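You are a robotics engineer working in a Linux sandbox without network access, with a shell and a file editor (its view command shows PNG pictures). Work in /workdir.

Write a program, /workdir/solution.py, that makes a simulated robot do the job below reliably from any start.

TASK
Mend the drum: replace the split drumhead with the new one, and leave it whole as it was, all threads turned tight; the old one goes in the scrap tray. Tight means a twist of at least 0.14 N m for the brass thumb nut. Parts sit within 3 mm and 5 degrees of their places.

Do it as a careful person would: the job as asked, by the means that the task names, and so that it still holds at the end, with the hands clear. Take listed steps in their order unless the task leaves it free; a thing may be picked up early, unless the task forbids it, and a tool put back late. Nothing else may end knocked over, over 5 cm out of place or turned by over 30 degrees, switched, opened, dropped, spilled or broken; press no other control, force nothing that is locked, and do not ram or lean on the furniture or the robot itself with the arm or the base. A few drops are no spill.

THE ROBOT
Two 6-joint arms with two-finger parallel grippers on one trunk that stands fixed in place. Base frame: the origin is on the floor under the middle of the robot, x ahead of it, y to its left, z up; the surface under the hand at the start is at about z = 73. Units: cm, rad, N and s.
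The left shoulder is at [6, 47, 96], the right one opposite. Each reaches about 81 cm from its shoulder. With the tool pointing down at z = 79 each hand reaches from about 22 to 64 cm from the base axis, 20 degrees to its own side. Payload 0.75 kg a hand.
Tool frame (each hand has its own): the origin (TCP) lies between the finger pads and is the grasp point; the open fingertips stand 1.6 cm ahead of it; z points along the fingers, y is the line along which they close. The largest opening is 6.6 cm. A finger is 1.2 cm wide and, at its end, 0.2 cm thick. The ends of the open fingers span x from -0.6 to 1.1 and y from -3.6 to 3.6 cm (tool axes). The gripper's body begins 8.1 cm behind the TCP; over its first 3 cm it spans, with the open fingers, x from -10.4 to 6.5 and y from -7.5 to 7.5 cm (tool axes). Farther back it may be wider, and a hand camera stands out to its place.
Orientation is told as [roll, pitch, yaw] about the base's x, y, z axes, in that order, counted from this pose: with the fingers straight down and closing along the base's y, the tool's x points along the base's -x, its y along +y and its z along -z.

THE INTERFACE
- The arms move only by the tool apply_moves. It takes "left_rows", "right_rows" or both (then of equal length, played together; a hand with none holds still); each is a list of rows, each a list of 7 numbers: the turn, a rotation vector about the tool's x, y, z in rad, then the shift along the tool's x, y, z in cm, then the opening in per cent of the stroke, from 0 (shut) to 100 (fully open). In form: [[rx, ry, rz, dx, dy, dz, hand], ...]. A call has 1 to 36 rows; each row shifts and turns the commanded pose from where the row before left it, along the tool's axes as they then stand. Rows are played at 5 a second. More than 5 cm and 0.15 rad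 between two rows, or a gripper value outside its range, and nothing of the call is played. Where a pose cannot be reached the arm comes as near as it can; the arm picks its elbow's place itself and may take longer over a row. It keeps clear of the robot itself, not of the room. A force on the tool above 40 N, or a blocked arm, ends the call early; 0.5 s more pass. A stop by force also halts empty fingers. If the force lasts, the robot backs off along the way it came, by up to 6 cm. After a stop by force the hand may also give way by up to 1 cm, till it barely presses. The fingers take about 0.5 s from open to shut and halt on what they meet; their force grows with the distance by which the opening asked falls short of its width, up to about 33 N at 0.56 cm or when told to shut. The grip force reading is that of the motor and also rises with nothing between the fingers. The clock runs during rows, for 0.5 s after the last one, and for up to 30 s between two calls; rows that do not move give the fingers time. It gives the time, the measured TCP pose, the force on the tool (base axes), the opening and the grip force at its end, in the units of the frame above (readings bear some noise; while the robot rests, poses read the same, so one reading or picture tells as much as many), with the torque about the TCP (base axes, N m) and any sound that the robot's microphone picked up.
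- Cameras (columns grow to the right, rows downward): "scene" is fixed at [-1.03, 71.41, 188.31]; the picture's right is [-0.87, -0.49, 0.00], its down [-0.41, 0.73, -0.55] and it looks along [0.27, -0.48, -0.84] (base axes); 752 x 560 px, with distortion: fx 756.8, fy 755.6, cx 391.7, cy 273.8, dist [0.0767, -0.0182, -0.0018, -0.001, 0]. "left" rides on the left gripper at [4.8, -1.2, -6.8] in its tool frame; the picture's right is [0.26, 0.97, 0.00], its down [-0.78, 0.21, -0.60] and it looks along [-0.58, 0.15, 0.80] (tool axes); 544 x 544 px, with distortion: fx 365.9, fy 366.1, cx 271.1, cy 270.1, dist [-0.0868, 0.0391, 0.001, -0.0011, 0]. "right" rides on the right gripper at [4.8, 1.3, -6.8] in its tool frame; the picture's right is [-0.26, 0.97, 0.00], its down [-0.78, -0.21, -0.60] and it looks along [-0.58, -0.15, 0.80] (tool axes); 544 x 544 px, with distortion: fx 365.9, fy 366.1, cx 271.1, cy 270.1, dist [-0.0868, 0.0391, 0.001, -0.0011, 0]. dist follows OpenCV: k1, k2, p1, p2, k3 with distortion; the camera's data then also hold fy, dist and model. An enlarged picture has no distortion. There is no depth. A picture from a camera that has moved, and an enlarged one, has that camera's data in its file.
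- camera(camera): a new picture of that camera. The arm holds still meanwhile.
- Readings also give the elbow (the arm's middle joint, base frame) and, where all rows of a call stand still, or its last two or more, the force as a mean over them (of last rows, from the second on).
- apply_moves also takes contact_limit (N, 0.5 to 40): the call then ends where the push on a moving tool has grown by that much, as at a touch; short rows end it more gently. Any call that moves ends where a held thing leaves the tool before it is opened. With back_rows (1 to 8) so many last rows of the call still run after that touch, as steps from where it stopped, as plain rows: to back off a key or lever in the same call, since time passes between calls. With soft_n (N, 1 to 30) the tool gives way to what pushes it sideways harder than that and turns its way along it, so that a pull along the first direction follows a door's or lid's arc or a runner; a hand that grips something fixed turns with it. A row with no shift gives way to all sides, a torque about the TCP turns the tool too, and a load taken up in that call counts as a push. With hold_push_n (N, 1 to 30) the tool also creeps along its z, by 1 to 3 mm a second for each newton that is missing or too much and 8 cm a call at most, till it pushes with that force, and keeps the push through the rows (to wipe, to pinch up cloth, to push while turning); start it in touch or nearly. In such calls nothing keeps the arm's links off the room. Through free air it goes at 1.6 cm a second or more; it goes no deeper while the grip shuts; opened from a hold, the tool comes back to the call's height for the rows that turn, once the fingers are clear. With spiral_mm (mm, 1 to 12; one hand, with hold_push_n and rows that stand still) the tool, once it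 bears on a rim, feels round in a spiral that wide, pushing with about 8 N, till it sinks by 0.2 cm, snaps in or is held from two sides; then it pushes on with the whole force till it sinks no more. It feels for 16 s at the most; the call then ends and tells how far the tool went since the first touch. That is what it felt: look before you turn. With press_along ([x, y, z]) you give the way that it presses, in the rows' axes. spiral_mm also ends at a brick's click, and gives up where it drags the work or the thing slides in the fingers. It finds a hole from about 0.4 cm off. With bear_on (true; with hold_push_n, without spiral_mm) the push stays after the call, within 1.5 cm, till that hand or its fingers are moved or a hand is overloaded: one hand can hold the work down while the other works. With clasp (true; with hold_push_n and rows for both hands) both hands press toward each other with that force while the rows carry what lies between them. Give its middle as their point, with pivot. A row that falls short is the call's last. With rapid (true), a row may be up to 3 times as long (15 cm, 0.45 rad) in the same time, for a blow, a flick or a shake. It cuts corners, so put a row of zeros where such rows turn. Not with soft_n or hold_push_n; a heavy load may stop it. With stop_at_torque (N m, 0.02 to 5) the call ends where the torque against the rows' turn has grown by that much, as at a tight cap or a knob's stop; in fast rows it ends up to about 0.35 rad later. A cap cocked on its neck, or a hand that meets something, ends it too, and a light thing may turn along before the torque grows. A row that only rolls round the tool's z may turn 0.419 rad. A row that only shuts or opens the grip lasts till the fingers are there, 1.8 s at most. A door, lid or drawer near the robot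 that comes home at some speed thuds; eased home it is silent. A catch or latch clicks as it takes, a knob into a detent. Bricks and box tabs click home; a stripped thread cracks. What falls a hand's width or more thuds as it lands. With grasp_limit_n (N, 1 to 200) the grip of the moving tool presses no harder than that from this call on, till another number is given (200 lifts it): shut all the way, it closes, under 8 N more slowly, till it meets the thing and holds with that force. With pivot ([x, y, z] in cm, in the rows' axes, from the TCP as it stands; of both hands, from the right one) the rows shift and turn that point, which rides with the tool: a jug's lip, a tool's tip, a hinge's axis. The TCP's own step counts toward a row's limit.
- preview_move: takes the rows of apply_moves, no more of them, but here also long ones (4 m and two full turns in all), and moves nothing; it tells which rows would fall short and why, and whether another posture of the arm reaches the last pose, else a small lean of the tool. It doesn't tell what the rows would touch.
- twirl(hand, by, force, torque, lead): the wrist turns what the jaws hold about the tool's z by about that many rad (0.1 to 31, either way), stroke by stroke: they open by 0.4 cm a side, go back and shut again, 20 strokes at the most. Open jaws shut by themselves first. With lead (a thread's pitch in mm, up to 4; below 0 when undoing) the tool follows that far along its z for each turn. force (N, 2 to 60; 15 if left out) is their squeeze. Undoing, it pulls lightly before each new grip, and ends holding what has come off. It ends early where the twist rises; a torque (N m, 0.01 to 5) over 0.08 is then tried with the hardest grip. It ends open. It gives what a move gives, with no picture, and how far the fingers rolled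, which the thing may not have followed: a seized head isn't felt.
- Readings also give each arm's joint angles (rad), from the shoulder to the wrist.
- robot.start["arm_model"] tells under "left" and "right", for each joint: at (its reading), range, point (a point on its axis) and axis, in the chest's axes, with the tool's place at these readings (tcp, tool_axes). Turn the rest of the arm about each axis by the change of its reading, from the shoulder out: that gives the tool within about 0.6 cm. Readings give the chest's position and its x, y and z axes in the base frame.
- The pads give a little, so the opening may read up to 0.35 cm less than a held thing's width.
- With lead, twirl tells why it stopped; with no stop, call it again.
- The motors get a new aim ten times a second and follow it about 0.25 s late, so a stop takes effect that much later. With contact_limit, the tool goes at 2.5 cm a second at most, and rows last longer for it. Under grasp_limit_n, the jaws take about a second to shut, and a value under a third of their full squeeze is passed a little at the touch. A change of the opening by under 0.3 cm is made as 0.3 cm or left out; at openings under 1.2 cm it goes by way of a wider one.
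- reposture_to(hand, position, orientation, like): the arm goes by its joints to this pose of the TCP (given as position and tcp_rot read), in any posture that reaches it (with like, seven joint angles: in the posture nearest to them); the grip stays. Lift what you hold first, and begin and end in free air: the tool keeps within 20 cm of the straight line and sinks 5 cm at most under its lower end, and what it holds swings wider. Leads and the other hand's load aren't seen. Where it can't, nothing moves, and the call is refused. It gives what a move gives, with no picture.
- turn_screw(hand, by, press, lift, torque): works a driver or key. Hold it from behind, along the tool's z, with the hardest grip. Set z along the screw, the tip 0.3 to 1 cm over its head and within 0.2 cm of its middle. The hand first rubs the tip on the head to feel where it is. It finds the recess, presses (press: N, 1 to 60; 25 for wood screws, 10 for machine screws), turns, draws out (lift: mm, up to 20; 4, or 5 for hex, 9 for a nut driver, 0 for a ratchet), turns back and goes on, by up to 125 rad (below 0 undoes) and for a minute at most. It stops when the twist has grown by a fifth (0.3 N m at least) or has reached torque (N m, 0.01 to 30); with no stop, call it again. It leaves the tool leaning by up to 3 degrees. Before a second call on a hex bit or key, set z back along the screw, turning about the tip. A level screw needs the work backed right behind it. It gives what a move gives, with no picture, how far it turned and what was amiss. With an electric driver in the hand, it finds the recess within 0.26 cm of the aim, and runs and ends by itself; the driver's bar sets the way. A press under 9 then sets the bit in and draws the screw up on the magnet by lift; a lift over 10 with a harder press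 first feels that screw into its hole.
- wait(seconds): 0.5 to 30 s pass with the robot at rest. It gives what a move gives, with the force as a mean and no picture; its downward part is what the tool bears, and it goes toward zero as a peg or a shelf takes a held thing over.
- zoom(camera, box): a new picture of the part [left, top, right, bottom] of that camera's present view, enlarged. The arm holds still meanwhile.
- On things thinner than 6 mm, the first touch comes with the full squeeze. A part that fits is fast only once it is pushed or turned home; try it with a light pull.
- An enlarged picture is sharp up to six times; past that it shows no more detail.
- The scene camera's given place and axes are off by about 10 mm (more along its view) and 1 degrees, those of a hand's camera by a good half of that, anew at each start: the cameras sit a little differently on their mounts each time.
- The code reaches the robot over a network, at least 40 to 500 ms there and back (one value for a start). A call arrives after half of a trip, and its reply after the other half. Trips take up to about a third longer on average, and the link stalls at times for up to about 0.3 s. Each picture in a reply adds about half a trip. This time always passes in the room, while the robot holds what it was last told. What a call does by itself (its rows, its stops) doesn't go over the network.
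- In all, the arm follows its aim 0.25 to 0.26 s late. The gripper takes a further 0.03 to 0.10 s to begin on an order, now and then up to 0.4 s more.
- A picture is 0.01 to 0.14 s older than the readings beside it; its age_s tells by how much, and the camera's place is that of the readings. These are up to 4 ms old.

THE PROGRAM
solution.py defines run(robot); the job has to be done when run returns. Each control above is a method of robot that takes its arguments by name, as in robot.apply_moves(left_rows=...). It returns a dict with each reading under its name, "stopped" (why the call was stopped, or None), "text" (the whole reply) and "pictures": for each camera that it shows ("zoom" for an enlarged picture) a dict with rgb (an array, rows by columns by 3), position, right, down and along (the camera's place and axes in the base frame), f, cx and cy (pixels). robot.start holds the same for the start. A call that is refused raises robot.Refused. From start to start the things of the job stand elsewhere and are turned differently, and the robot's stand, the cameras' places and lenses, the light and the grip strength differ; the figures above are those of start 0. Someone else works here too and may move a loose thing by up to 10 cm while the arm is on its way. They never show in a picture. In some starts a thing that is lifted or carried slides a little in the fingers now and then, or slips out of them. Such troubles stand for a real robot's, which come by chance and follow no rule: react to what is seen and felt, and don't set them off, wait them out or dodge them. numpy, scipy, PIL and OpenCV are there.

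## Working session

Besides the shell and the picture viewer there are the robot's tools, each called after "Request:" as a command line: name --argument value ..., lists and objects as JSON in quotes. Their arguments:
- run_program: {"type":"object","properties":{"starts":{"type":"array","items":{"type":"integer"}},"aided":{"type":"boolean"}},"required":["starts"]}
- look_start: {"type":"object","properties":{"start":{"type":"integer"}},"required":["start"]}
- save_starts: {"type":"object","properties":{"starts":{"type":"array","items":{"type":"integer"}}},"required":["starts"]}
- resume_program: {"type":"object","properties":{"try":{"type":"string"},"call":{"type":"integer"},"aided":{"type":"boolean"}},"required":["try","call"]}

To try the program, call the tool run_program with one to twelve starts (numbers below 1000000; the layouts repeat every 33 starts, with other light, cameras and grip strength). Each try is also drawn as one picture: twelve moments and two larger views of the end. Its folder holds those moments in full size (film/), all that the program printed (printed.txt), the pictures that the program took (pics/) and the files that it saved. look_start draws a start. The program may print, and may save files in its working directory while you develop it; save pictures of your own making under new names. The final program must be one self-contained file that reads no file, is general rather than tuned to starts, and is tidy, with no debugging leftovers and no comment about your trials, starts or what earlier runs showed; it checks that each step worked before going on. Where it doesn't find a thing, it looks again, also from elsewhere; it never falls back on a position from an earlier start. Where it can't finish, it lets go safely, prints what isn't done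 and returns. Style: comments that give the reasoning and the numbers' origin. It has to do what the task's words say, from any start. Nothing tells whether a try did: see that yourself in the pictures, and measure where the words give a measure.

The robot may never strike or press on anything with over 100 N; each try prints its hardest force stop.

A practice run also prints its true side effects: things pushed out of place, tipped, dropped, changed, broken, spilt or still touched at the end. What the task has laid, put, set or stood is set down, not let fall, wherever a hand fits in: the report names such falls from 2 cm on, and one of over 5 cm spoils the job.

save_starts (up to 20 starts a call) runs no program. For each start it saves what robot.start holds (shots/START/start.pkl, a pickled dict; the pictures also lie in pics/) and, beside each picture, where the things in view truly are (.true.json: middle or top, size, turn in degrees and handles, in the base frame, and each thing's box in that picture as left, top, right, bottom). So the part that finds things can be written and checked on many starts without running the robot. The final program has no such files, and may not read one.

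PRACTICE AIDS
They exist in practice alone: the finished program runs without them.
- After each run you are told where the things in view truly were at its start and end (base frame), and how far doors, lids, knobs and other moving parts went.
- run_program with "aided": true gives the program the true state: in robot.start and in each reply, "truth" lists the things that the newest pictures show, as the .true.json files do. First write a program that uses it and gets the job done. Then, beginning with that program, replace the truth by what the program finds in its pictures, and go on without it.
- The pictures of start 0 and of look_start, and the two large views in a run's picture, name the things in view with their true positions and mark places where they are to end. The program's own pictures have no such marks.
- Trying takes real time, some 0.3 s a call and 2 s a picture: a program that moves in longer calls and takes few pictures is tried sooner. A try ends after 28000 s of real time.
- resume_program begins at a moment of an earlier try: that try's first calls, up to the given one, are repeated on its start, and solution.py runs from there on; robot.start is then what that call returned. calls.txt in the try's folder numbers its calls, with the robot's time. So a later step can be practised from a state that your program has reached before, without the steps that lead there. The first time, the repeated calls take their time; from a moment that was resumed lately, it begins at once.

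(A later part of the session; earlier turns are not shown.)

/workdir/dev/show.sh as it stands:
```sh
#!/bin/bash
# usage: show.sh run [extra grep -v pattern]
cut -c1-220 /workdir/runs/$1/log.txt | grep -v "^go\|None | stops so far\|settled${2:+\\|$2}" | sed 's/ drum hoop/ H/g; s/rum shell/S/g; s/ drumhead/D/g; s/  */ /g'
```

```bash
cd /workdir && dev/show.sh 048_start12 | sed -n '/nuts off/,/lift the hoop/p' | grep "####\|stood\|bring\|shift\|call" | cut -c1-150; dev/show.sh 048_start12 | sed -n '/put the hoop back/,$p' | cut -c1-190; echo ==== 10;  dev/show.sh 048_start10 'close\|^run\| nut ' | sed -n '/put the nuts back/,$p' | tail -32 | cut -c1-150
```

```text
######## take the nuts off 121.4
#### nut 4 right 121.4
stood [ 31.124 -18.069 73. ] [31.4, -18.0, 74.2] y-68.0 t0
#### nut 2 left 242.6
stood [31.158 12.993 73. ] [31.6, 13.2, 74.2] y-34.0 t0
#### nut 3 right 361.4
stood [ 47.268 -20.849 73. ] [47.5, -20.7, 74.2] y6.0 t0
#### nut 5 right 472.2
stood [ 53.43 -22.656 73. ] [53.6, -22.5, 74.2] y0.0 t0
bring (np.float64(176.23146040622152), np.float64(41.5), np.float64(-2.0), np.float64(1.2988350400065705)) [42.098 -2.95 73. ] 0.04883504000658565
shift [-0.53 0.966 0. 0. 0. 1.25 ] S [42.3, -2.7, 76.2] y-87.0 t0
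shift [ 0.091 0.186 0. 0. 0. -0.012] S [41.8, -1.9, 76.2] y-15.0 t0
#### nut 1 left 620.9
stood [35.122 17.173 73. ] [35.5, 17.4, 74.2] y63.0 t0
#### nut 0 left 749.7
stood [30.892 30.772 73. ] [31.2, 31.0, 74.2] y92.0 t0
######## lift the hoop off 882.8
######## put the hoop back 1054.1
[94] locate drum 0.9 258 [-0.859 -0.47 -0.089 0.006 0. -0.025]
[95] locate hoop 0.99 227 [-0.279 -0.242 -0.372 0.001 0.005 -0.041]
[96] close 0.89 108 [ 0.208 0.276 -0.063 0. -0.001 -0.01 ]
wall right 0.17 [-0.051 -0.177 0.119 0.007 -0.005 0. ]
watch 31 0.25 19.1007420225848
drum in 0.9 [ 0.001 -0.057 -0.065 0. 0.006 -0.006]
[97] see hoop 0.89 0.72 [-0.72 -0.418 1.882 0.021 0.033 -0.058] [ 0.035 0.007 -0.004 -0. 0. 0.001] H [43.6, -2.3, 80.7] y-4.0 t2 ; S [43.1, -1.8, 76.2] y-1.0 t0
lowered [-0.061 0.042 0.559 0.002 0.004 -0. ] [10.6 11.3 -5.5] H [43.1, -1.8, 79.3] y-1.0 t0 ; S [43.1, -1.7, 76.2] y-1.0 t0 ; D [43.1, -1.7, 78.0] y0.0 t0
[98] locate drum 0.87 256 [-0.106 0.04 -0.072 -0.001 -0.011 0.006]
seat -0.08 0.012 H [43.1, -1.8, 78.9] y-1.0 t0 ; D [43.1, -1.7, 78.0] y0.0 t0 ; S [43.1, -1.7, 76.2] y-1.0 t0
== checkpoint 503 t 1103.1 STEP put the hoop back
######## put the nuts back 1103.1
[99] locate drum 0.85 247 [-0.031 0.014 -0.073 0. -0.006 -0.001]
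#### nut on 0 left 1105.1
[100] close 0.92 109 [ 0.033 -0.234 -0.115 0. -0.001 -0. ]
[101] close 0.93 109 [-0.062 0.061 -0.194 0.001 -0.002 -0. ]
 call 513 apply_moves | stopped in row 3 (left hand): the held thing left the tool; the commanded pose is now the measured one | stopped in row 3 (left hand): the held thing left the tool; t
fetched 0.0 [31.0, 31.2, 74.2] y90.0 t0
==== 10
over stud [-0.16 0.091 -1.19 ] [-2.7 -1.7 1.6] [48.9, -25.1, 80.6] y93.0 t1
on stud [-0.196 -0.184 -1.099] [-6.6 -2.1 10.6] [49.1, -24.9, 80.6] y93.0 t1
[141] held 0.83 109 [0.253 0.003 2.336] -> [0.27 0.006 2.316]
[142] ear 0.97 68 [-0.006 -0.02 0.005 0. 0. -0.002]
[143] stud 0.75 28 [-0.028 0.057 0. ]
over stud [ 0.022 -0.185 -1.337] [13.7 6.1 -3.6] [49.2, -25.1, 80.8] y93.0 t2
on stud [-0.139 -0.11 -1.122] [0.2 0.6 9. ] [49.0, -25.0, 80.5] y93.0 t1
[144] held 0.84 109 [0.27 0.006 2.316] -> [0.271 0.005 2.309]
[145] ear 0.97 67 [ 0.041 0.022 0.004 0. 0. -0.005]
[146] stud 0.79 28 [-0.011 -0.016 0. ]
over stud [ 0.063 -0.05 -1.445] [10.8 5.7 -4.6] [49.1, -25.4, 80.9] y93.0 t1
on stud [ 0.14 -0.1 -1.118] [-2.3 -1.2 8.8] [49.2, -25.4, 80.5] y93.0 t1
[147] held 0.83 109 [0.271 0.005 2.309] -> [0.256 0.004 2.33 ]
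[148] ear 0.99 68 [-0.06 -0.002 0.003 0. 0. -0.004]
[149] stud 0.75 28 [-0.027 0.046 0. ]
over stud [ 0.011 0.103 -1.405] [11.9 5.1 -4.5] [48.9, -25.1, 80.8] y93.0 t1
on stud [-0.127 -0.235 -1.111] [-11.8 -5.4 8. ] [49.1, -24.9, 80.6] y93.0 t1
[150] held 0.83 109 [0.256 0.004 2.33 ] -> [0.277 0.005 2.302]
[151] ear 0.99 69 [ 0.03 0.01 0.001 0. 0. -0.004]
[152] stud 0.82 28 [-0.015 0.004 0. ]
over stud [ 0.06 0.051 -1.157] [ 3.6 1.9 -4.6] [48.9, -25.3, 80.5] y93.0 t1
on stud [ 0.044 -0.297 -1.114] [ 0.1 0.5 10. ] [49.2, -25.1, 80.5] y93.0 t2
[153] held 0.8 109 [0.277 0.005 2.302] -> [0.273 0.006 2.309]
[154] ear 0.96 67 [0.047 0.07 0.015 0. 0. 0.016]
[155] stud 0.71 28 [-0.021 0.029 0. ]
over stud [-0.041 -0.046 -1.32 ] [11.7 5.3 -3.6] [49.2, -25.0, 80.7] y93.0 t1
on stud [-0.05 -0.117 -1.109] [-5.3 -3. 9.2] [49.2, -25.0, 80.5] y93.0 t1
[156] held 0.78 109 [0.273 0.006 2.309] -> [0.291 0.008 2.286]
[157] ear 0.97 69 [0.001 0.007 0.007 0. 0. 0.017]
[158] stud 0.79 28 [0.003 0.09 0. ]
over stud [ 0.002 0.041 -1.168] [-1.4 0.1 2.1] [49.1, -25.1, 80.6] y93.0 t1
on stud [ 0.02 -0.04 -1.13] [-5.2 -2.7 10.5] [49.2, -25.1, 80.5] y93.0 t1
```

```bash
cd /workdir && dev/show.sh 048_start8 | sed -n '/lift the hoop/,$p' | cut -c1-190; echo === 1; dev/show.sh 048_start1 | sed -n '/lift the hoop/,$p' | cut -c1-150 | grep -v "^edge\|^raised\|^lower"; grep "^stood\|^bench" runs/048_start1/log.txt; echo === 6;  dev/show.sh 048_start6 | grep -B6 "t71" | cut -c1-150; grep -h "^lifted.* drum hoop\|^laid" runs/048_*/log.txt | sed 's/ drum hoop/ H/g; s/rum shell/S/g;s/  */ /g' | cut -c1-130
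```

```text
######## lift the hoop off 748.6
[84] locate drum 0.91 266 [ 0.027 0.006 -0.085 0.002 -0.004 -0.006]
[85] close 0.92 144 [-0.158 0.104 -0.006 0.001 0.001 0. ]
wall right 0.17 [ 0.058 0.052 0.027 -0.001 0.003 0.017]
 call 402 apply_moves | stopped in row 7 (right hand): the held thing left the tool; the commanded pose is now the measured one | stopped in row 7 (right hand): the held thing left the tool;
lifted 0.0 [ 55. -68. 68.] H [36.1, -17.7, 78.9] y-47.0 t0 ; S [36.0, -17.7, 76.2] y-48.0 t0
laid 0.0 [ 54.759 -68.104 67.538] H [36.1, -17.7, 78.9] y-47.0 t0 ; S [36.0, -17.7, 76.2] y-48.0 t0
== checkpoint 409 t 780.0 STEP lift the hoop off
######## lay the split head in the scrap tray 780.0
[86] locate tray 1.0 103 [-0.137 -0.081 -0.042 0.003 0. 0.001]
[87] locate drum 0.64 276 [-0.096 0.033 -0.15 -0.008 -0.01 0.013]
[88] locate drum 0.67 286 [-0.084 -0.049 -0.22 -0.005 -0.005 0.031]
[89] locate drum 0.62 274 [-0.015 -0.144 -0.266 -0.003 0. 0.011]
[90] locate drum 0.73 288 [ 0.012 -0.043 -0.344 0.002 0.001 0.027]
plan left 1 1.259309362167879 1.8688400290086156
plan left -1 1.2490930776886198 1.8540931842116537
plan right 1 0.4781714620366822 1.1721982842365168
plan right -1 -0.06129229742907172 -inf
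old head left 1 -1.883949055555647 -1.6280382029091396
[91] close 0.64 299 [-0.053 -0.172 0.132 0.004 -0.003 -0.014]
edge 0.0 [-0.313 -0.197 0.183 -0.009 -0.008 -0.002] D [41.2, -45.0, 77.5] y-115.0 t0 ; D [34.8, -20.0, 78.0] y-45.0 t0 ; S [34.8, -20.0, 76.2] y-45.0 t0
=== 1
######## lift the hoop off 689.8
[83] locate drum 0.91 254 [-0.031 -0.105 -0.091 0.003 -0.001 0.003]
[84] close 0.9 94 [-0.038 0.041 0.02 -0.001 -0.001 -0.003]
wall right 0.18 [ 0.091 -0.01 0.007 -0.004 0.004 -0.008]
lifted 0.18 [ 47. -59. 68.] H [40.4, -7.4, 83.8] y-130.0 t1 ; S [40.2, -7.3, 76.2] y-129.0 t0
laid 0.16 [ 47.138 -58.957 68.069] H [47.0, -59.2, 73.9] y165.0 t0 ; S [40.2, -7.3, 76.2] y-129.0 t0
== checkpoint 425 t 714.8 STEP lift the hoop off
######## lay the split head in the scrap tray 714.8
[85] locate tray 1.0 100 [ 0.099 0.005 -0.118 0. 0.007 0.001]
[86] locate drum 0.9 249 [ 0.212 -0.224 -0.099 -0.005 -0. -0.033]
plan left 1 -0.1652709365138414 1.763906980039923
plan left -1 -0.17994725374855403 1.7784444883459618
plan right 1 -inf -inf
plan right -1 -inf -inf
old head left 1 -2.054935785600406 0.29040014207472925
[87] close 0.89 285 [-0.006 -0.071 0.08 -0.002 -0.005 0.013]
lifted 1.32 D [49.4, -30.1, 77.5] y-89.0 t0 ; D [40.3, -6.9, 83.2] y-127.0 t18 ; S [40.3, -6.9, 76.2] y-129.0 t0
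in tray 1.36 D [45.9, 23.7, 77.7] y7.0 t26
== checkpoint 448 t 768.1 STEP lay the split head in the scrap tray
######## seat the new head 768.1
[88] locate new head 0.99 180 [-0.098 0.092 -0.022 -0.002 -0.001 0. ]
[89] locate drum 0.9 157 [-0.182 0.444 -0.214 0.008 -0.002 -0.007]
plan left 1 -inf -inf
plan left -1 -inf -inf
plan right 1 1.5797776728472601 -inf
plan right -1 1.6460118232967749 -inf
bench [41.087 -4.077] [ 49.514 -30.183] [44.071 23.062] 26.5 -75.0 65.5
stood [ 38.323 -23.046  73.   ] [38.2, -23.1, 74.2] y43.0 t0
stood [ 32.107 -21.071  73.   ] [32.0, -21.1, 74.2] y-26.0 t0
stood [32.852 37.029 73.   ] [32.9, 37.0, 74.2] y55.0 t0
stood [ 36.237 -27.835  73.   ] [36.2, -27.9, 74.2] y37.0 t0
stood [40.805 38.127 73.   ] [40.9, 38.1, 74.2] y83.0 t0
stood [ 37.153 -33.931  73.   ] [37.1, -34.0, 74.2] y-32.0 t0
=== 6
 nut 0 0.94 109 lift 0.583 in tool [ 0.074 -0.013 2.489] [42.8, -17.1, 80.0] y102.0 t0 [32.7, -19.7, 76.2] y-76.0 t0
[62] held 0.93 108 [ 0.077 -0. 2.489] -> [ 0.029 -0.001 2.504]
[63] close 0.75 97 [-0.044 0.059 -0.018 -0.001 0.001 0.006]
[64] held 0.94 108 [ 0.029 -0.001 2.504] -> [0.029 0.002 2.491]
stand [ 58. -42. 73.] [ 58.477 -41.903 72.986]
[65] close 0.56 106 [-0.902 0.969 -0.016 0. -0. 0. ]
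stood [ 58.477 -41.903 73. ] [58.6, -43.3, 74.0] y-2.0 t71
lifted 0.24 [47. 58. 68.] H [47.7, 8.7, 82.6] y-74.0 t9 ; S [47.9, 8.7, 77.2] y-74.0 t8
laid 0.2 [48.452 57.49 73.617] H [47.5, 57.5, 80.0] y-17.0 t8 ; S [47.5, 57.2, 76.2] y-18.0 t0
lifted 0.18 [ 47. -59. 68.] H [40.4, -7.4, 83.8] y-130.0 t1 ; S [40.2, -7.3, 76.2] y-129.0 t0
laid 0.16 [ 47.138 -58.957 68.069] H [47.0, -59.2, 73.9] y165.0 t0 ; S [40.2, -7.3, 76.2] y-129.0 t0
lifted 0.18 [ 47. -61. 68.] H [41.6, -19.8, 84.0] y-68.0 t1 ; S [41.5, -19.6, 76.2] y-67.0 t0
laid 0.18 [ 46.815 -60.983 67.853] H [46.6, -61.0, 73.9] y-123.0 t0 ; S [41.5, -19.6, 76.2] y-67.0 t0
lifted 0.18 [ 47. -59. 68.] H [42.6, -1.3, 83.5] y-1.0 t2 ; S [42.6, -1.1, 76.2] y0.0 t0
laid 0.18 [ 47.003 -59.029 67.932] H [47.4, -58.9, 74.1] y-68.0 t1 ; S [42.6, -1.1, 76.2] y0.0 t0
lifted 0.17 [ 49. -63. 68.] H [41.6, -21.7, 83.9] y-101.0 t2 ; S [41.9, -21.7, 76.2] y-102.0 t0
laid 0.17 [ 49.356 -63.119 68.065] H [49.4, -62.6, 73.9] y-157.0 t0 ; S [41.9, -21.7, 76.2] y-102.0 t0
lifted 0.18 [56. 53. 68.] H [36.4, 6.3, 83.4] y-13.0 t2 ; S [36.8, 7.2, 78.2] y-13.0 t17
laid 0.2 [57.542 52.125 74.09 ] H [56.3, 52.2, 80.7] y45.0 t10 ; S [56.3, 51.5, 77.2] y44.0 t8
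lifted 0.18 [ 48. -60. 68.] H [34.9, -13.3, 84.2] y-50.0 t2 ; S [35.1, -13.3, 76.2] y-51.0 t0
laid 0.16 [ 47.987 -59.906 67.999] H [49.0, -59.3, 74.0] y-118.0 t0 ; S [35.1, -13.3, 76.2] y-51.0 t0
lifted 0.18 [ 47. -60. 68.] H [31.8, -20.3, 84.2] y-80.0 t1 ; S [31.4, -21.4, 78.2] y-78.0 t17
laid 0.18 [ 49.305 -60.634 72.2 ] H [48.1, -61.3, 78.0] y-148.0 t21 ; S [32.2, -53.0, 77.3] y-25.0 t9
lifted 0.18 [ 47. -59. 68.] H [40.0, -11.2, 83.8] y-114.0 t2 ; S [40.2, -11.2, 76.2] y-115.0 t0
laid 0.18 [ 47.235 -59.105 68.074] H [46.5, -59.1, 73.9] y-177.0 t0 ; S [40.2, -11.2, 76.2] y-115.0 t0
lifted 0.0 [ 55. -68. 68.] H [36.1, -17.7, 78.9] y-47.0 t0 ; S [36.0, -17.7, 76.2] y-48.0 t0
laid 0.0 [ 54.759 -68.104 67.538] H [36.1, -17.7, 78.9] y-47.0 t0 ; S [36.0, -17.7, 76.2] y-48.0 t0
lifted 0.19 [ 47. -59. 68.] H [38.6, -5.1, 83.7] y166.0 t2 ; S [38.6, -5.0, 76.2] y167.0 t0
laid 0.16 [ 47.172 -59.063 67.976] H [46.5, -59.1, 74.0] y99.0 t0 ; S [38.6, -5.0, 76.2] y167.0 t0
```

```bash
cd /workdir && wc -l parts/*.py && cat parts/00_base.py parts/20_arm.py
```

```text
   132 parts/00_base.py
   229 parts/10_vision.py
   162 parts/15_models.py
   108 parts/17_find.py
    72 parts/18_bench.py
   236 parts/20_arm.py
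    66 parts/30_calib.py
   216 parts/40_workshop.py
   105 parts/50_shift.py
   194 parts/60_nuts.py
   143 parts/70_hoop.py
   275 parts/75_heads.py
   204 parts/80_tighten.py
    36 parts/90_run.py
  2178 total
import math

import cv2
import numpy as np
from scipy.optimize import least_squares
from scipy.spatial.transform import Rotation

UP = np.array([0.0, 0.0, 1.0])
TOOL_DOWN = np.diag([-1.0, 1.0, -1.0])  # tool axes at roll = pitch = yaw = 0
STROKE = 6.6                            # largest opening, cm


def rot(v):
    """Rotation matrix of a rotation vector."""
    return cv2.Rodrigues(np.asarray(v, float))[0]


def rotvec(R):
    return Rotation.from_matrix(R).as_rotvec()


def pose(p=(0, 0, 0), R=None):
    T = np.eye(4)
    T[:3, 3] = p
    if R is not None:
        T[:3, :3] = R
    return T


def inv(T):
    return pose(-T[:3, :3].T @ T[:3, 3], T[:3, :3].T)


def apply(T, P):
    return np.asarray(P, float) @ T[:3, :3].T + T[:3, 3]


def twist(x):
    """Small pose change from six numbers: shift, then rotation vector."""
    return pose(x[:3], rot(x[3:6]))


def untwist(T):
    return np.r_[T[:3, 3], rotvec(T[:3, :3])]


def shifted(T, d):
    return pose(T[:3, 3] + d, T[:3, :3])


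def blend(A, B, t):
    """The pose a fraction t of the straight way from A to B."""
    turn = rotvec(A[:3, :3].T @ B[:3, :3])
    return pose(A[:3, 3] + t * (B[:3, 3] - A[:3, 3]), A[:3, :3] @ rot(t * turn))


def flat(x, y, z, yaw=0.0):
    return pose([x, y, z], rot(UP * yaw))


def levelled(T, z):
    return flat(T[0, 3], T[1, 3], z, bearing(T[:3, 0]))


def lean_of(T):
    """The angle between a pose's z axis and the vertical."""
    return math.acos(min(1.0, abs(T[2, 2])))


def downward(p, yaw):
    """Tool pose with the fingers straight down; the camera then looks toward yaw."""
    return pose(p, rot(UP * yaw) @ TOOL_DOWN)


def heading(a):
    return np.array([math.cos(a), math.sin(a), 0.0])


def bearing(v):
    return math.atan2(v[1], v[0])


def wrap(a, period=2 * math.pi):
    return (a + period / 2) % period - period / 2


def norm(v):
    return float(np.linalg.norm(v))


def unit(v):
    return v / (np.linalg.norm(v, axis=-1, keepdims=True) + 1e-12)


class Chain:
    """Kinematics of one arm from the robot's own arm model."""

    JOINTS = [0, 1, 3, 4, 5, 6]  # the model's third joint is a dummy

    def __init__(self, model, chest):
        j = self.JOINTS
        self.rest = np.array(model["at"])[j]
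        self.points = np.array(model["point"])[j] + chest
        self.axes = unit(np.array(model["axis"])[j])
        self.limits = np.array(model["range"])[j]
        self.tool = pose(np.array(model["tcp"]) + chest,
                         Rotation.from_matrix(np.array(model["tool_axes"]).T).as_matrix())
        self.shoulder = self.points[1]

    def forward(self, q):
        """Tool pose and Jacobian (base axes) at joint angles q."""
        R, t = np.eye(3), np.zeros(3)
        axes, points = np.empty((6, 3)), np.empty((6, 3))
        for i in range(6):
            axes[i], points[i] = R @ self.axes[i], R @ self.points[i] + t
            R = R @ rot(self.axes[i] * (q[i] - self.rest[i]))
            t = points[i] - R @ self.points[i]
        T = pose(t, R) @ self.tool
        return T, np.vstack([np.cross(axes, T[:3, 3] - points).T, axes.T])

    def inverse(self, T, q):
        """Joint angles near q for the tool pose T, or None."""
        q = np.array(q, float)
        for _ in range(40):
            now, J = self.forward(q)
            e = np.r_[T[:3, 3] - now[:3, 3], 20 * rotvec(T[:3, :3] @ now[:3, :3].T)]
            if norm(e) < 2e-3:
                return q
            J[3:] *= 20
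            d = np.linalg.solve(J.T @ J + 1e-2 * np.eye(6), J.T @ e)
            q += d * min(1.0, 0.4 / np.abs(d).max())
        return None


# ---------------------------------------------------------------- the arms

class Trouble(Exception):
    """A step that did not work and could not be put right."""


class Arm:
    """One arm, moved in true coordinates.

    Friction gives each joint a dead band: it moves only once its command leads it by BAND, and
    gravity shifts that band by SAG. Every move therefore adds the lead that its direction needs,
    and `lead` remembers where the command was left. Both tables come from stepping the joints.
    """

    BAND = np.array([0.0015, 0.012, 0.007, 0.003, 0.0035, 0.0025])
    SAG = np.array([0.0, 0.014, -0.007, 0.0, 0.006, 0.0])
    SLIP = np.array([0.0012, 0.002, 0.002, 0.003, 0.003, 0.004])  # least step a joint makes
    ELBOW_LEAST = 0.5                                             # the arm is straight at 0.2

    def __init__(self, robot, side, start):
        self.robot, self.side = robot, side
        self.sign = 1 if side == "left" else -1
        self.chain = Chain(start["arm_model"][side], np.array(start["chest position"]))
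        self.offset, self.lead, self.opening = np.zeros(6), np.zeros(6), 100.0
        self.load = NOTHING  # points of what the hand holds (tool frame)
        self.nut = ORIGIN    # the foot of the nut that it last closed on (tool frame)
        self.read(start)
        self.stated_mount = inv(self.chain.forward(self.q)[0]) @ Shot(start["pictures"][side]).T
        self.mount = self.stated_mount

    def read(self, reply):
        key = self.side + "_"
        turn = Rotation.from_euler("xyz", reply[key + "tcp_rot"]).as_matrix()
        self.q = np.array(reply[key + "joint angles"])[Chain.JOINTS]
        self.refine(pose(reply[key + "position"], turn @ TOOL_DOWN))
        self.width, self.force = reply[key + "width"], np.array(reply[key + "force"])
        self.reply = reply

    def refine(self, stated):
        """The stated pose is told more finely than the joint angles, so take them from it."""
        q = self.chain.inverse(stated, self.q)
        if q is not None and np.abs(q - self.q).max() < 0.1:
            self.q = q

    @property
    def T(self):
        return self.chain.forward(self.q + self.offset)[0]

    def call(self, control, **arguments):
        self.read(getattr(self.robot, control)(**arguments))
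        if self.reply["stopped"]:
            self.lead = self.SAG.copy()  # a stop sets the command to where the arm is
        return self.reply

    def drifted(self, before, joints=slice(6)):
        """Resting joints creep or get pushed, while their command stays."""
        most = np.maximum(self.BAND, np.abs(self.lead))
        self.lead[joints] = np.clip(self.lead + before - self.q, -most, most)[joints]

    def picture(self):
        shot, before = Shot(self.robot.camera(camera=self.side)["pictures"][self.side]), self.q
        self.refine(shot.T @ inv(self.stated_mount))
        self.drifted(before)
        shot.q, shot.T = self.q, self.T @ self.mount
        return shot

    def look(self):
        return self.masked(self.picture())

    def masked(self, shot):
        """The shot with the fingers and what they hold marked as covering the view."""
        for hull in (*finger_hulls(self.width), self.load):
            shot.hide(apply(self.T, hull))
        return shot

    def solve(self, T, q=None):
        """Joint readings for the true pose T, or None where that is too near a limit."""
        q = self.chain.inverse(T, (self.q if q is None else q) + self.offset)
        if q is None:
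            return None
        q = q - self.offset
        low, high = self.chain.limits.T
        usable = (q > low + 0.05).all() and (q < high - 0.05).all()
        return q if usable and q[2] > self.ELBOW_LEAST and q[4] > 0.15 else None

    def posture(self, T):
        """Joint readings for T with the elbow up and the wrist bent down or aside, or None."""
        toward = self.toward(T[:3, 3] - 20 * T[:3, 2]) * self.chain.axes[0, 2]  # the wrist is 20 cm back
        for forearm in (0.0, 1.3, -1.3):
            for roll in (0.0, 2.0, -2.0):
                q = self.solve(T, np.array([toward, 0.4, 1.4, forearm, 1.3, roll]))
                if q is not None and abs(q[3]) < 2.0:
                    return q
        return None

    def through(self, poses):
        """The posture for the first of the poses from which the others follow in turn, or None."""
        first = q = self.posture(poses[0])
        for T in poses[1:]:
            before, q = q, None if q is None else self.solve(T, q)
            if q is None or np.abs(q - before).max() > 1.0:
                return None
        return first

    def line(self, poses, step, turn):
        """Joint way points for straight lines through the poses, or None."""
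        way, q, A = [], self.q, self.T
        for B in poses:
            x = untwist(inv(A) @ B)
            n = int(max(norm(x[:3]) / step, norm(x[3:]) / turn)) + 1
            for i in range(1, n + 1):
                q = self.solve(blend(A, B, i / n), q)
                if q is None:
                    return None
                way.append(q)
            A = B
        return way

    def rows(self, way):
        """Rows that take the joints through the way points; also the lead they end with."""
        lead, last, rows = np.clip(self.lead, -self.BAND, self.BAND), self.q.copy(), []
        A = self.chain.forward(self.q + self.lead - self.SAG)[0]
        for q in way:
            moving = np.abs(q - last) > self.SLIP / 2
            lead[moving] = (np.sign(q - last) * self.BAND)[moving]
            last[moving] = q[moving]
            B = self.chain.forward(q + lead - self.SAG)[0]
            x = untwist(inv(A) @ B)
            n = int(max(norm(x[:3]) / 4.9, norm(x[3:]) / 0.148)) + 1  # a row's limits
            for i in range(n):
                y = untwist(inv(blend(A, B, i / n)) @ blend(A, B, (i + 1) / n))
                rows.append([*map(float, y[3:]), *map(float, y[:3]), self.opening])
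            A = B
        return rows, lead

    def follow(self, way, touching=False, **options):
        """Play the way points; returns why that was stopped, or None. Where they end in a touch,
        what the joints fall short by is further lead."""
        rows, self.lead = self.rows(way)
        for i in range(0, len(rows), 36):
            reply = self.call("apply_moves", **{self.side + "_rows": rows[i:i + 36]}, **options)
            if reply["stopped"]:
                return reply["stopped"]
        if touching:
            self.lead += way[-1] - self.q
        return None

    def move(self, *poses, step=3.5, turn=0.12, width=None, **options):
        """Go in straight lines through the poses, `step` cm a row (five rows a second)."""
        way = self.line(poses, step, turn)
        if way is None:
            raise Trouble(f"the {self.side} hand cannot reach {poses[-1][:3, 3].round(1)}")
        if width is not None:
            self.opening = 100 * width / STROKE
        return self.follow(way, **options)

    def swing(self, *stops, width=None, pace=1.0):
        """Go through these joint readings in straight lines of the joints."""
        way = []
        for a, b in zip((self.q,) + stops, stops):
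            travel = norm(self.chain.forward(b)[0][:3, 3] - self.chain.forward(a)[0][:3, 3])
            n = int(max(travel / 3.5, np.abs(b - a).max() / 0.12) / pace) + 1
            way += [a + (b - a) * i / n for i in range(1, n + 1)]
        if width is not None:
            self.opening = 100 * width / STROKE
        return self.follow(way)

    def settle(self, T, within=(0.1, 0.1, 0.15), angle=0.02, tries=6, point=ORIGIN):
        """Trim until `point` (tool frame) is where T puts it, within so much along each of the
        tool's axes. Joints move in small jumps, so each trim moves only those joints whose jump
        helps more than its scatter harms."""
        weight = np.kron(np.eye(2), T[:3, :3].T) / np.r_[within, angle, angle, 2 * angle][:, None]
        for attempt in range(tries + 1):
            now, J = self.chain.forward(self.q + self.offset)
            e = weight @ np.r_[apply(T, point) - apply(now, point), rotvec(T[:3, :3] @ now[:3, :3].T)]
            if np.abs(e).max() < 1 or attempt == tries:
                LOG('   settled', attempt, e)  #dbg
                return np.abs(e).max() < 1
            J[:3] += np.cross(J[3:].T, now[:3, :3] @ point).T
            J = weight @ J
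            options = []
            for bits in range(1, 64):
                used = np.array([bits >> i & 1 for i in range(6)], bool)
                d = np.zeros(6)
                d[used] = np.linalg.lstsq(J[:, used], e, rcond=None)[0]
                d = np.sign(d) * np.maximum(np.abs(d), self.SLIP)
                scatter = J * self.SLIP * np.where(d * self.lead < 0, 1.0, 0.5)
                options.append((norm(J @ d - e) ** 2 + (scatter[:, used] ** 2).sum(), bits, d))
            q0, l0 = self.q, self.lead  #dbg
            self.follow([self.q + min(options)[2]])
            TRIM(self.side, l0, min(options)[2], self.q - q0)  #dbg

    def wrist(self, rows, **options):
        """Play rows that leave the arm's other joints alone; if those get pushed, their lead changes."""
        before = self.q
        stopped = self.call("apply_moves", **{self.side + "_rows": rows}, **options)["stopped"]
        if not stopped:
            self.drifted(before, slice(5))
        return stopped

    def hand(self, width, force=None):
        self.opening = 100 * width / STROKE
        self.wrist([[0.0] * 6 + [self.opening]], **({} if force is None else {"grasp_limit_n": force}))
        return self.width

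    def roll(self, angle, pace=0.41, **options):
        """Turn the wrist alone, `pace` rad a row; returns why that was stopped, or None."""
        n = max(math.ceil(abs(angle) / pace), 1)
        return self.wrist([[0.0, 0.0, float(angle) / n, 0.0, 0.0, 0.0, self.opening]] * n, **options)

    @property
    def rolled(self):
        """The wrist's turn from its middle, counted about the tool's z."""
        return -self.sign * self.q[5]

    def upright(self, p, rolled):
        """The pose with the fingers straight down at p and the wrist rolled about that far."""
        return downward(p, self.toward(p) - rolled + self.sign * self.offset[5])

    def plumb(self, p):
        """The pose with the fingers straight down at p, turned as they are now."""
        return downward(p, bearing(-self.T[:3, 0]))

    def viewing(self, target, distance, lean, yaw=0.0, roll=0.0):
        """The tool pose that shows the target between the open fingertips."""
        R = rot(UP * self.toward(target)) @ rot([0, -lean, 0]) @ rot(UP * yaw) @ rot([roll, 0, 0]) @ TOOL_DOWN
        eye = self.mount[:3, 3]
        return pose(target - R @ (eye + distance * unit(np.array([0.5, 0, TIP]) - eye)), R)

    def toward(self, p):
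        return bearing(p[:2] - self.chain.shoulder[:2])

    def distance(self, P):
        return np.linalg.norm(P[..., :2] - self.chain.shoulder[:2], axis=-1)
```

```bash
cd /workdir && cat parts/40_workshop.py parts/50_shift.py
```

```text
# ---------------------------------------------------------------- seeing and getting about

REACH = 56.0   # level distance from a shoulder at which the fingers can still work straight down
SEEN = 0.72    # share of its edges that a thing in view shows; other things give 0.5 at most
APART = 17.0   # between the two hands' axes; at 11 the robot's own guard steps in
MOVED = 13.0   # how far from its last place a loose thing is looked for


class Workshop:
    """Both arms, what is known of the table, and how far the drum is taken apart."""

    # Bearing toward the robot's middle, distance from the shoulder and lean of each survey view.
    SURVEY = [(1.1, 28, 0.05), (0.8, 40, 0.25), (0.0, 36, 0.25), (0.15, 22, -0.1)]
    # Distance, lean, yaw and roll of the calibration views: they turn each wrist joint both ways.
    CALIBRATION = [(32, 0.1, 0, 0), (27, 0, -0.8, 0), (27, 0, 0.8, 0),
                   (24, 0.5, 0, 0), (26, 0.1, 0, 0.3), (26, 0.1, 0, -0.3)]

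    def __init__(self, robot):
        self.arms = [Arm(robot, side, robot.start) for side in ("left", "right")]
        self.nuts = {k: 0.0 for k in range(6)}  # those on their studs, and how high above the ear
        self.hoop_on = self.head_on = True
        self.bench = None

    @property
    def drum_shape(self):
        return drum_shape(self.nuts, self.hoop_on, self.head_on)

    def other(self, arm):
        return self.arms[1 - self.arms.index(arm)]

    @staticmethod
    def home(arm):
        return arm.posture(downward([24, arm.sign * 42, 108], 0))

    def survey(self):
        """Calibrate both arms on the drum, then map the table with the same pictures."""
        for arm in self.arms:
            arm.swing(self.home(arm))
        for height in (112, 118):
            shots = []
            for arm in self.arms:
                for inward, distance, lean in self.SURVEY:
                    yaw = -arm.sign * inward
                    place = arm.chain.shoulder * [1, 1, 0] + heading(yaw) * distance + UP * height
                    arm.swing(arm.posture(pose(place, rot(UP * yaw) @ rot([0, -lean, 0]) @ TOOL_DOWN)))
                    shots.append((arm, arm.picture()))
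            drum = self.best_of(shots, self.drum_shape, TABLE, tilt=0.06, rise=2)
            drum = None if drum is None else self.calibrate(drum, shots)
            if drum is None:
                continue
            self.drum = Thing(drum, EAR_END, EAR_TOP + NUT_H + 0.7)
            head = self.best_of(shots, HEAD, TABLE - 0.5, others=[self.drum])  # its rest is lower than the shell
            tray = self.best_of(shots, TRAY, TABLE, others=[self.drum])
            if head is not None and tray is not None:
                self.new_head, self.tray = Thing(head, RING_R, SKIN - 0.5), Thing(tray, TRAY_HALF, TRAY_TOP, True)
                self.drum_home = Thing(drum, EAR_END, 0.0)
                self.bench = Bench(bare_table([s for _, s in shots]), [self.drum, self.new_head, self.tray])
                LOG('bench', drum[:2, 3], head[:2, 3], tray[:2, 3], self.bench.near, self.bench.right, self.bench.left)  #dbg
                return
        raise Trouble("the drum, the new head and the tray were not all found")

    def best_of(self, shots, shape, z, **options):
        """The level pose from the nearest of the shots that show the shape well, or None."""
        found = []
        for arm, shot in shots:
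            self.place_shot(arm, shot)
            fit = find(shot, shape, flat(45, 0, z), 100, **options)
            if fit.share > 0.8:
                found.append((norm(fit.T[:3, 3] - shot.T[:3, 3]) - 100 * fit.share, len(found), fit.T))
        return levelled(min(found)[2], z) if found else None

    @staticmethod
    def place_shot(arm, shot):
        """Give a shot taken with open fingers the pose that the newest calibration tells."""
        T = arm.chain.forward(shot.q + arm.offset)[0]
        shot.T, shot.hidden[:] = T @ arm.mount, 0
        for hull in finger_hulls(STROKE):
            shot.hide(apply(T, hull))

    def calibrate(self, drum, shots):
        """Returns the drum's pose, or None. The views are taken anew if they disagree, as they do
        where the drum is moved meanwhile."""
        for _ in range(3):
            calibration = Calibration(self.arms, drum)
            for arm in self.arms:
                for i, (distance, lean, yaw, roll) in enumerate(self.CALIBRATION):
                    postures = (arm.posture(arm.viewing(drum[:3, 3] + UP * 6, distance, lean + more, yaw, roll))
                                for more in (0, 0.15, 0.3, 0.45, 0.6))
                    q = next((q for q in postures if q is not None), None)
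                    if q is None:
                        continue
                    arm.swing(q)
                    shot = arm.picture()
                    if i < 3 and calibration.add_fingers(arm, shot):
                        calibration.solve()
                    self.place_shot(arm, shot)
                    shots.append((arm, shot))
                    fit = find(shot, self.drum_shape, drum, MOVED, tilt=0.06, rise=2)
                    if fit.share > SEEN:
                        fit = fit_edges([shot], self.drum_shape, fit.T, [2, 2, 2, 0.06, 0.06, 0.1], (6, 4))
                        calibration.add_drum(arm, shot, fit)
                        drum = calibration.solve()
                    LOG('cal', arm.side, i, round(fit.share, 2), fit.count, untwist(inv(drum) @ fit.T))  #dbg
                arm.swing(self.home(arm))
            LOG('cal', calibration.x, (calibration.residuals(calibration.x) ** 2).sum())  #dbg
            if calibration.sound():
                return drum
        return None

    def clearance(self, arm, T, besides=()):
        fingers = [[0, side * (arm.opening * STROKE / 200 + 0.3), TIP] for side in (1, -1)]
        return self.bench.clearance(apply(T, np.vstack([GRIPPER, fingers, arm.load])), besides)

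    def go(self, arm, q, width=None, pace=1.0, company=False):
        """Swing to q through free air, by a higher way where the direct one passes too close.
        The other arm makes way first, unless its company is wanted."""
        other = self.other(arm)
        if not company and np.abs(other.q - self.home(other)).max() > 0.2:
            self.go(other, self.home(other), company=True)
        A, B = (arm.chain.forward(x + arm.offset)[0] for x in (arm.q, q))
        margin = min(2.0, self.clearance(arm, A) - 0.2, self.clearance(arm, B) - 0.2)
        for rise, inward in ((0, 0), (3, 0), (6, 0), (3, 8), (6, 8), (10, 0), (10, 12), (16, 12)):
            stops = [self.raised(arm, arm.q, rise), self.raised(arm, q, rise), q] if rise else [q]
            if inward:
                stops.insert(1, self.raised(arm, (arm.q + q) / 2, rise, inward))
            way = [a + (b - a) * t for a, b in zip([arm.q] + stops, stops) for t in np.linspace(0.05, 1, 20)]
            if all(self.clearance(arm, arm.chain.forward(x + arm.offset)[0]) > margin for x in way):
                break
        else:
            stops = [self.raised(arm, arm.q, 10), self.home(arm), self.raised(arm, q, 10), q]
        LOG('go', arm.side, B[:3, 3], 'rise', rise, len(stops), round(margin, 1))  #dbg
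        return arm.swing(*stops, width=width, pace=pace)

    @staticmethod
    def raised(arm, q, rise, inward=0.0):
        """The posture that much higher and nearer; drawn in more where it would be out of reach."""
        T = arm.chain.forward(q + arm.offset)[0]
        for more in (0.0, 0.3, 0.6, 1.0):
            higher = arm.solve(shifted(T, rise * UP - (inward + more * rise) * heading(arm.toward(T[:3, 3]))), q)
            if higher is not None:
                return higher
        return q

    def view(self, arm, target, distance, yaw=0.0, **options):
        """Take the hand to where it sees the target; returns the picture, or None."""
        for lean in (0, 0.15, -0.15, 0.3, -0.3, 0.45, 0.6, 0.75):
            T = arm.viewing(target, distance, lean, yaw)
            q = arm.posture(T) if self.clearance(arm, T) > 3 else None
            if q is not None:
                self.go(arm, q, None if len(arm.load) else STROKE, **options)
                return arm.look()
        return None

    def locate(self, thing, shape, name, arm=None, **looseness):
        """Bring a thing's pose up to date, from farther and farther off until it is seen. Returns
        the pose as fitted, with its tilt and height, and the picture."""
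        arm = arm or min(self.arms, key=lambda a: a.distance(thing.at))
        others = [t for t in self.bench.things if t.half > REST_R and t.gap(thing.at) > 0]
        for looker, distance, yaw in ((arm, 27, 0), (arm, 38, 0.5), (self.other(arm), 38, 0), (arm, 42, -0.5)):
            shot = self.view(looker, thing.at + UP * shape.height, distance, yaw)
            if shot is None:
                continue
            fit = match([shot], shape, thing.T, **looseness)
            if fit.share < SEEN + 0.13:
                fit = max(fit, find(shot, shape, thing.T, MOVED, others, **looseness), key=lambda f: f.share)
            keep(shot, name, (shape, fit.T)); LOG('locate', name, round(fit.share, 2), fit.count, untwist(inv(thing.T) @ fit.T))  #dbg
            if fit.share > SEEN:
                thing.T = levelled(fit.T, thing.at[2])
                return fit.T, shot
        raise Trouble(f"the {name} is not to be seen")

    def close_look(self, shot, thing, shape, pivot=ORIGIN, swing=0.0, step=0.1, tilt=0.005, rise=0.12):
        """Fit a thing in a picture from close by; its pose as this camera tells it, or None."""
        fit = match_turned(shot, shape, thing.T, pivot, swing, tilt=tilt, rise=rise, step=step)
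        keep(shot, 'close', (shape, fit.T)); LOG('close', round(fit.share, 2), fit.count, untwist(inv(thing.T) @ fit.T))  #dbg
        if fit.share < SEEN - 0.1 or fit.count < 30:  # reflections take more edges at this range
            return None
        thing.T = levelled(fit.T, thing.at[2])
        return fit.T

    def watch(self, arm, poses):
        """Take the other hand to where it sees the drum, well apart from this hand at these poses,
        and fit the drum. Whatever it measures near there shares its errors with that fit."""
        eye, target = self.other(arm), self.drum.at + UP * 6
        shaft = np.outer(np.linspace(-24, TIP, 9), UP)
        busy = np.vstack([apply(T, shaft) for T in poses])
        for distance, lean in ((27, 0.1), (27, 0.25), (31, 0.25), (31, 0.4), (36, 0.4), (36, 0.55), (42, 0.55), (42, 0.7)):
            T = eye.viewing(target, distance, lean)
            q = eye.posture(T)
            apart = np.linalg.norm(apply(T, shaft)[:, None] - busy, axis=-1).min()
            if q is not None and apart > APART and self.clearance(eye, T) > 3:
                LOG('watch', distance, lean, apart)  #dbg
                self.go(eye, q, STROKE, company=True)
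                return
        raise Trouble("the drum cannot be watched by the free hand")

    def watched(self, arm):
        """The other hand's picture, with this hand marked as covering the view."""
        shot = self.other(arm).look()
        arm.picture()  # its pose at about the same moment
        for hull in (*finger_hulls(arm.width), GRIPPER):
            shot.hide(apply(arm.T, hull), 8)
        return shot

    def free_spots(self, arm, near, room, edge, handle=0.0, from_drum=0.0):
        """Places on the table with so much room, the nearest to `near` first. The arm reaches a
        point that lies `handle` short of each."""
        bench, distance = self.bench, arm.distance(GRID) - handle
        drum = np.minimum(self.drum.gap(GRID), self.drum_home.gap(GRID))
        free = ((bench.room(GRID) > room) & (drum > max(room, from_drum)) & (bench.from_edge(GRID) > edge)
                & (bench.from_clutter(GRID) > max(room + 2, 11)) & (distance > 26) & (distance < REACH - 3))
        spots = GRID[::2, ::2][free[::2, ::2]]
        order = np.argsort(np.linalg.norm(spots - near[:2], axis=1))
        return np.c_[spots[order], np.full(len(order), TABLE)]


# ---------------------------------------------------------------- holding the hoop's wall

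HARD = 200.0  # this grasp limit lifts the limit: about 33 N
ROLL = 2.9    # the wrist rolls 3.05 rad either way


class Dragging(Workshop):
    """The arms stand far apart, so part of the stud circle is beyond both. The drum is then
    drawn nearer and turned by the hoop's wall, and put back afterwards."""

    def wall_grips(self):
        """Each arm with each tool pose (hoop's frame) that has the wall between the pads, with the
        fingertips a quarter centimetre over the skin. Midway between two ears the wall has a slight
        kink that lets it swivel in the grip, so it is taken an eighth of the way to either side."""
        for arm in self.arms:
            for a in np.add.outer(np.arange(6), (0.375, 0.625)).ravel() * math.pi / 3:
                for side in (1, -1):
                    p = heading(a) * (HOOP_IN + HOOP_OUT) / 2 + UP * (SKIN + 0.25 + TIP)
                    yield arm, downward(p, a + side * math.pi / 2) @ pose([-PAD_MIDDLE, 0, 0])

    @staticmethod
    def followed(arm, poses):
        """For how many of these upright tool poses in a row the arm's reach and wrist roll suffice."""
        rolled = np.unwrap([wrap(arm.toward(T[:3, 3]) - bearing(-T[:3, 0])) for T in poses])
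        good = (np.abs(rolled) < ROLL - 0.1) & (arm.distance(np.array(poses)[:, :3, 3]) < REACH + 1.5)
        return int(np.r_[good, False].argmin())

    def grip_wall(self, arm, thing, shape, grip):
        """Close on the wall of the hoop, on the drum or off it; False where it was not there."""
        q = arm.posture(shifted(thing.T @ grip, UP * 4))
        if q is None:
            return False
        self.go(arm, q, 3.0)
        T = self.close_look(arm.look(), thing, shape)
        if T is None:
            return False
        G = downward(apply(T, grip[:3, 3]), bearing(-(T @ grip)[:3, 0]))
        arm.move(shifted(G, UP * 1.8), G, step=1.0)
        arm.settle(G, (0.3, 0.2, 0.12))
        held = 0.1 < arm.hand(0, HARD) < 0.8
        LOG('wall', arm.side, arm.width, untwist(inv(G) @ arm.T))  #dbg
        if not held:
            self.let_go(arm, 3.0)
        return held

    @staticmethod
    def let_go(arm, width, rise=4.0):
        arm.hand(width)
        arm.load = NOTHING
        arm.move(shifted(arm.T, UP * rise), step=1.5)

    def shift_drum(self, goal):
        for attempt in range(8):
            self.locate(self.drum, self.drum_shape, "drum")
            off = untwist(inv(self.drum.T) @ goal)
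            LOG('shift', off, brief(self.arms[0].robot, 'shell'))  #dbg
            if norm(off[:3]) + 8 * abs(off[5]) < 1.5 + 0.5 * attempt:  # small moves get lost in the joints
                return
            way = [blend(self.drum.T, goal, t) for t in np.linspace(0, 1, 21)]

            def worth(option):
                poses = [T @ option[1] for T in way]
                n = self.followed(option[0], poses)
                return n, -option[0].distance(poses[0][:3, 3]) - option[0].distance(poses[max(n - 1, 0)][:3, 3])

            arm, grip = max(self.wall_grips(), key=worth)
            n = worth((arm, grip))[0]
            if n < 2:
                break
            if self.grip_wall(arm, self.drum, self.drum_shape, grip):
                grip = inv(self.drum.T) @ arm.T
                steps = int((n - 1) / 20 * (norm(off[:3]) + 8 * abs(off[5]))) + 1  # about 1 cm each
                arm.move(*[blend(self.drum.T, way[n - 1], (i + 1) / steps) @ grip for i in range(steps)], step=1.5)
                arm.settle(way[n - 1] @ grip, (0.3, 0.3, 0.5), 0.03, tries=2)
                self.drum.T = levelled(arm.T @ inv(grip), TABLE)
                self.let_go(arm, 3.0)
        raise Trouble("the drum could not be brought where it was needed")

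    def in_reach(self, hands):
        """The studs, each with an arm, that can be worked on now; `hands` lists the arms for each."""
        options = [(arm.distance(apply(self.drum.T, stud(k))), k, arm) for k in hands for arm in hands[k]]
        return [(k, arm) for distance, k, arm in sorted(options, key=lambda o: o[:2]) if distance < REACH]

    def bring_in_reach(self, hands):
        """Move the drum to where most of these studs are in reach, by the shortest way there and home."""
        self.locate(self.drum, self.drum_shape, "drum")
        bench, start, home = self.bench, self.drum.at, self.drum_home
        places = GRID[np.linalg.norm(GRID - start[:2], axis=-1) < 14]
        ways = start[:2] + np.linspace(0, 1, 9)[:, None, None] * (places - start[:2])
        # Room for the ears, the shell well on the table, and the fingers clear of the robot's stand.
        for room, need in ((bench.room(ways, [self.drum]), EAR_END + 1.5), (bench.from_edge(ways), SHELL_R + 3),
                           (ways[..., 0] - PLATFORM_EDGE, STUD_CIRCLE + 5.5)):
            places = np.where((room.min(0) > min(need, room[0, 0] - 0.5))[:, None], places, np.nan)
        places = places[np.isfinite(places[:, 0])]
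        detour = np.linalg.norm(places - start[:2], axis=1) + np.linalg.norm(places - home.at[:2], axis=1)
        now, best = bearing(self.drum.T[:3, 0]), (-np.inf,)
        for turn in np.arange(-3.0, 3.01, 0.05):
            count = sum(np.any([arm.distance(places + (rot(UP * (now + turn)) @ stud(k))[:2]) < REACH - 1.3
                                for arm in hands[k]], 0) for k in hands)
            score = 100 * count - detour - 8 * (abs(turn) + abs(wrap(now + turn - bearing(home.T[:3, 0]))))
            best = max(best, (score.max(), *places[score.argmax()], now + turn))
        LOG('bring', best, start, now)  #dbg
        self.shift_drum(flat(best[1], best[2], TABLE, best[3]))
```

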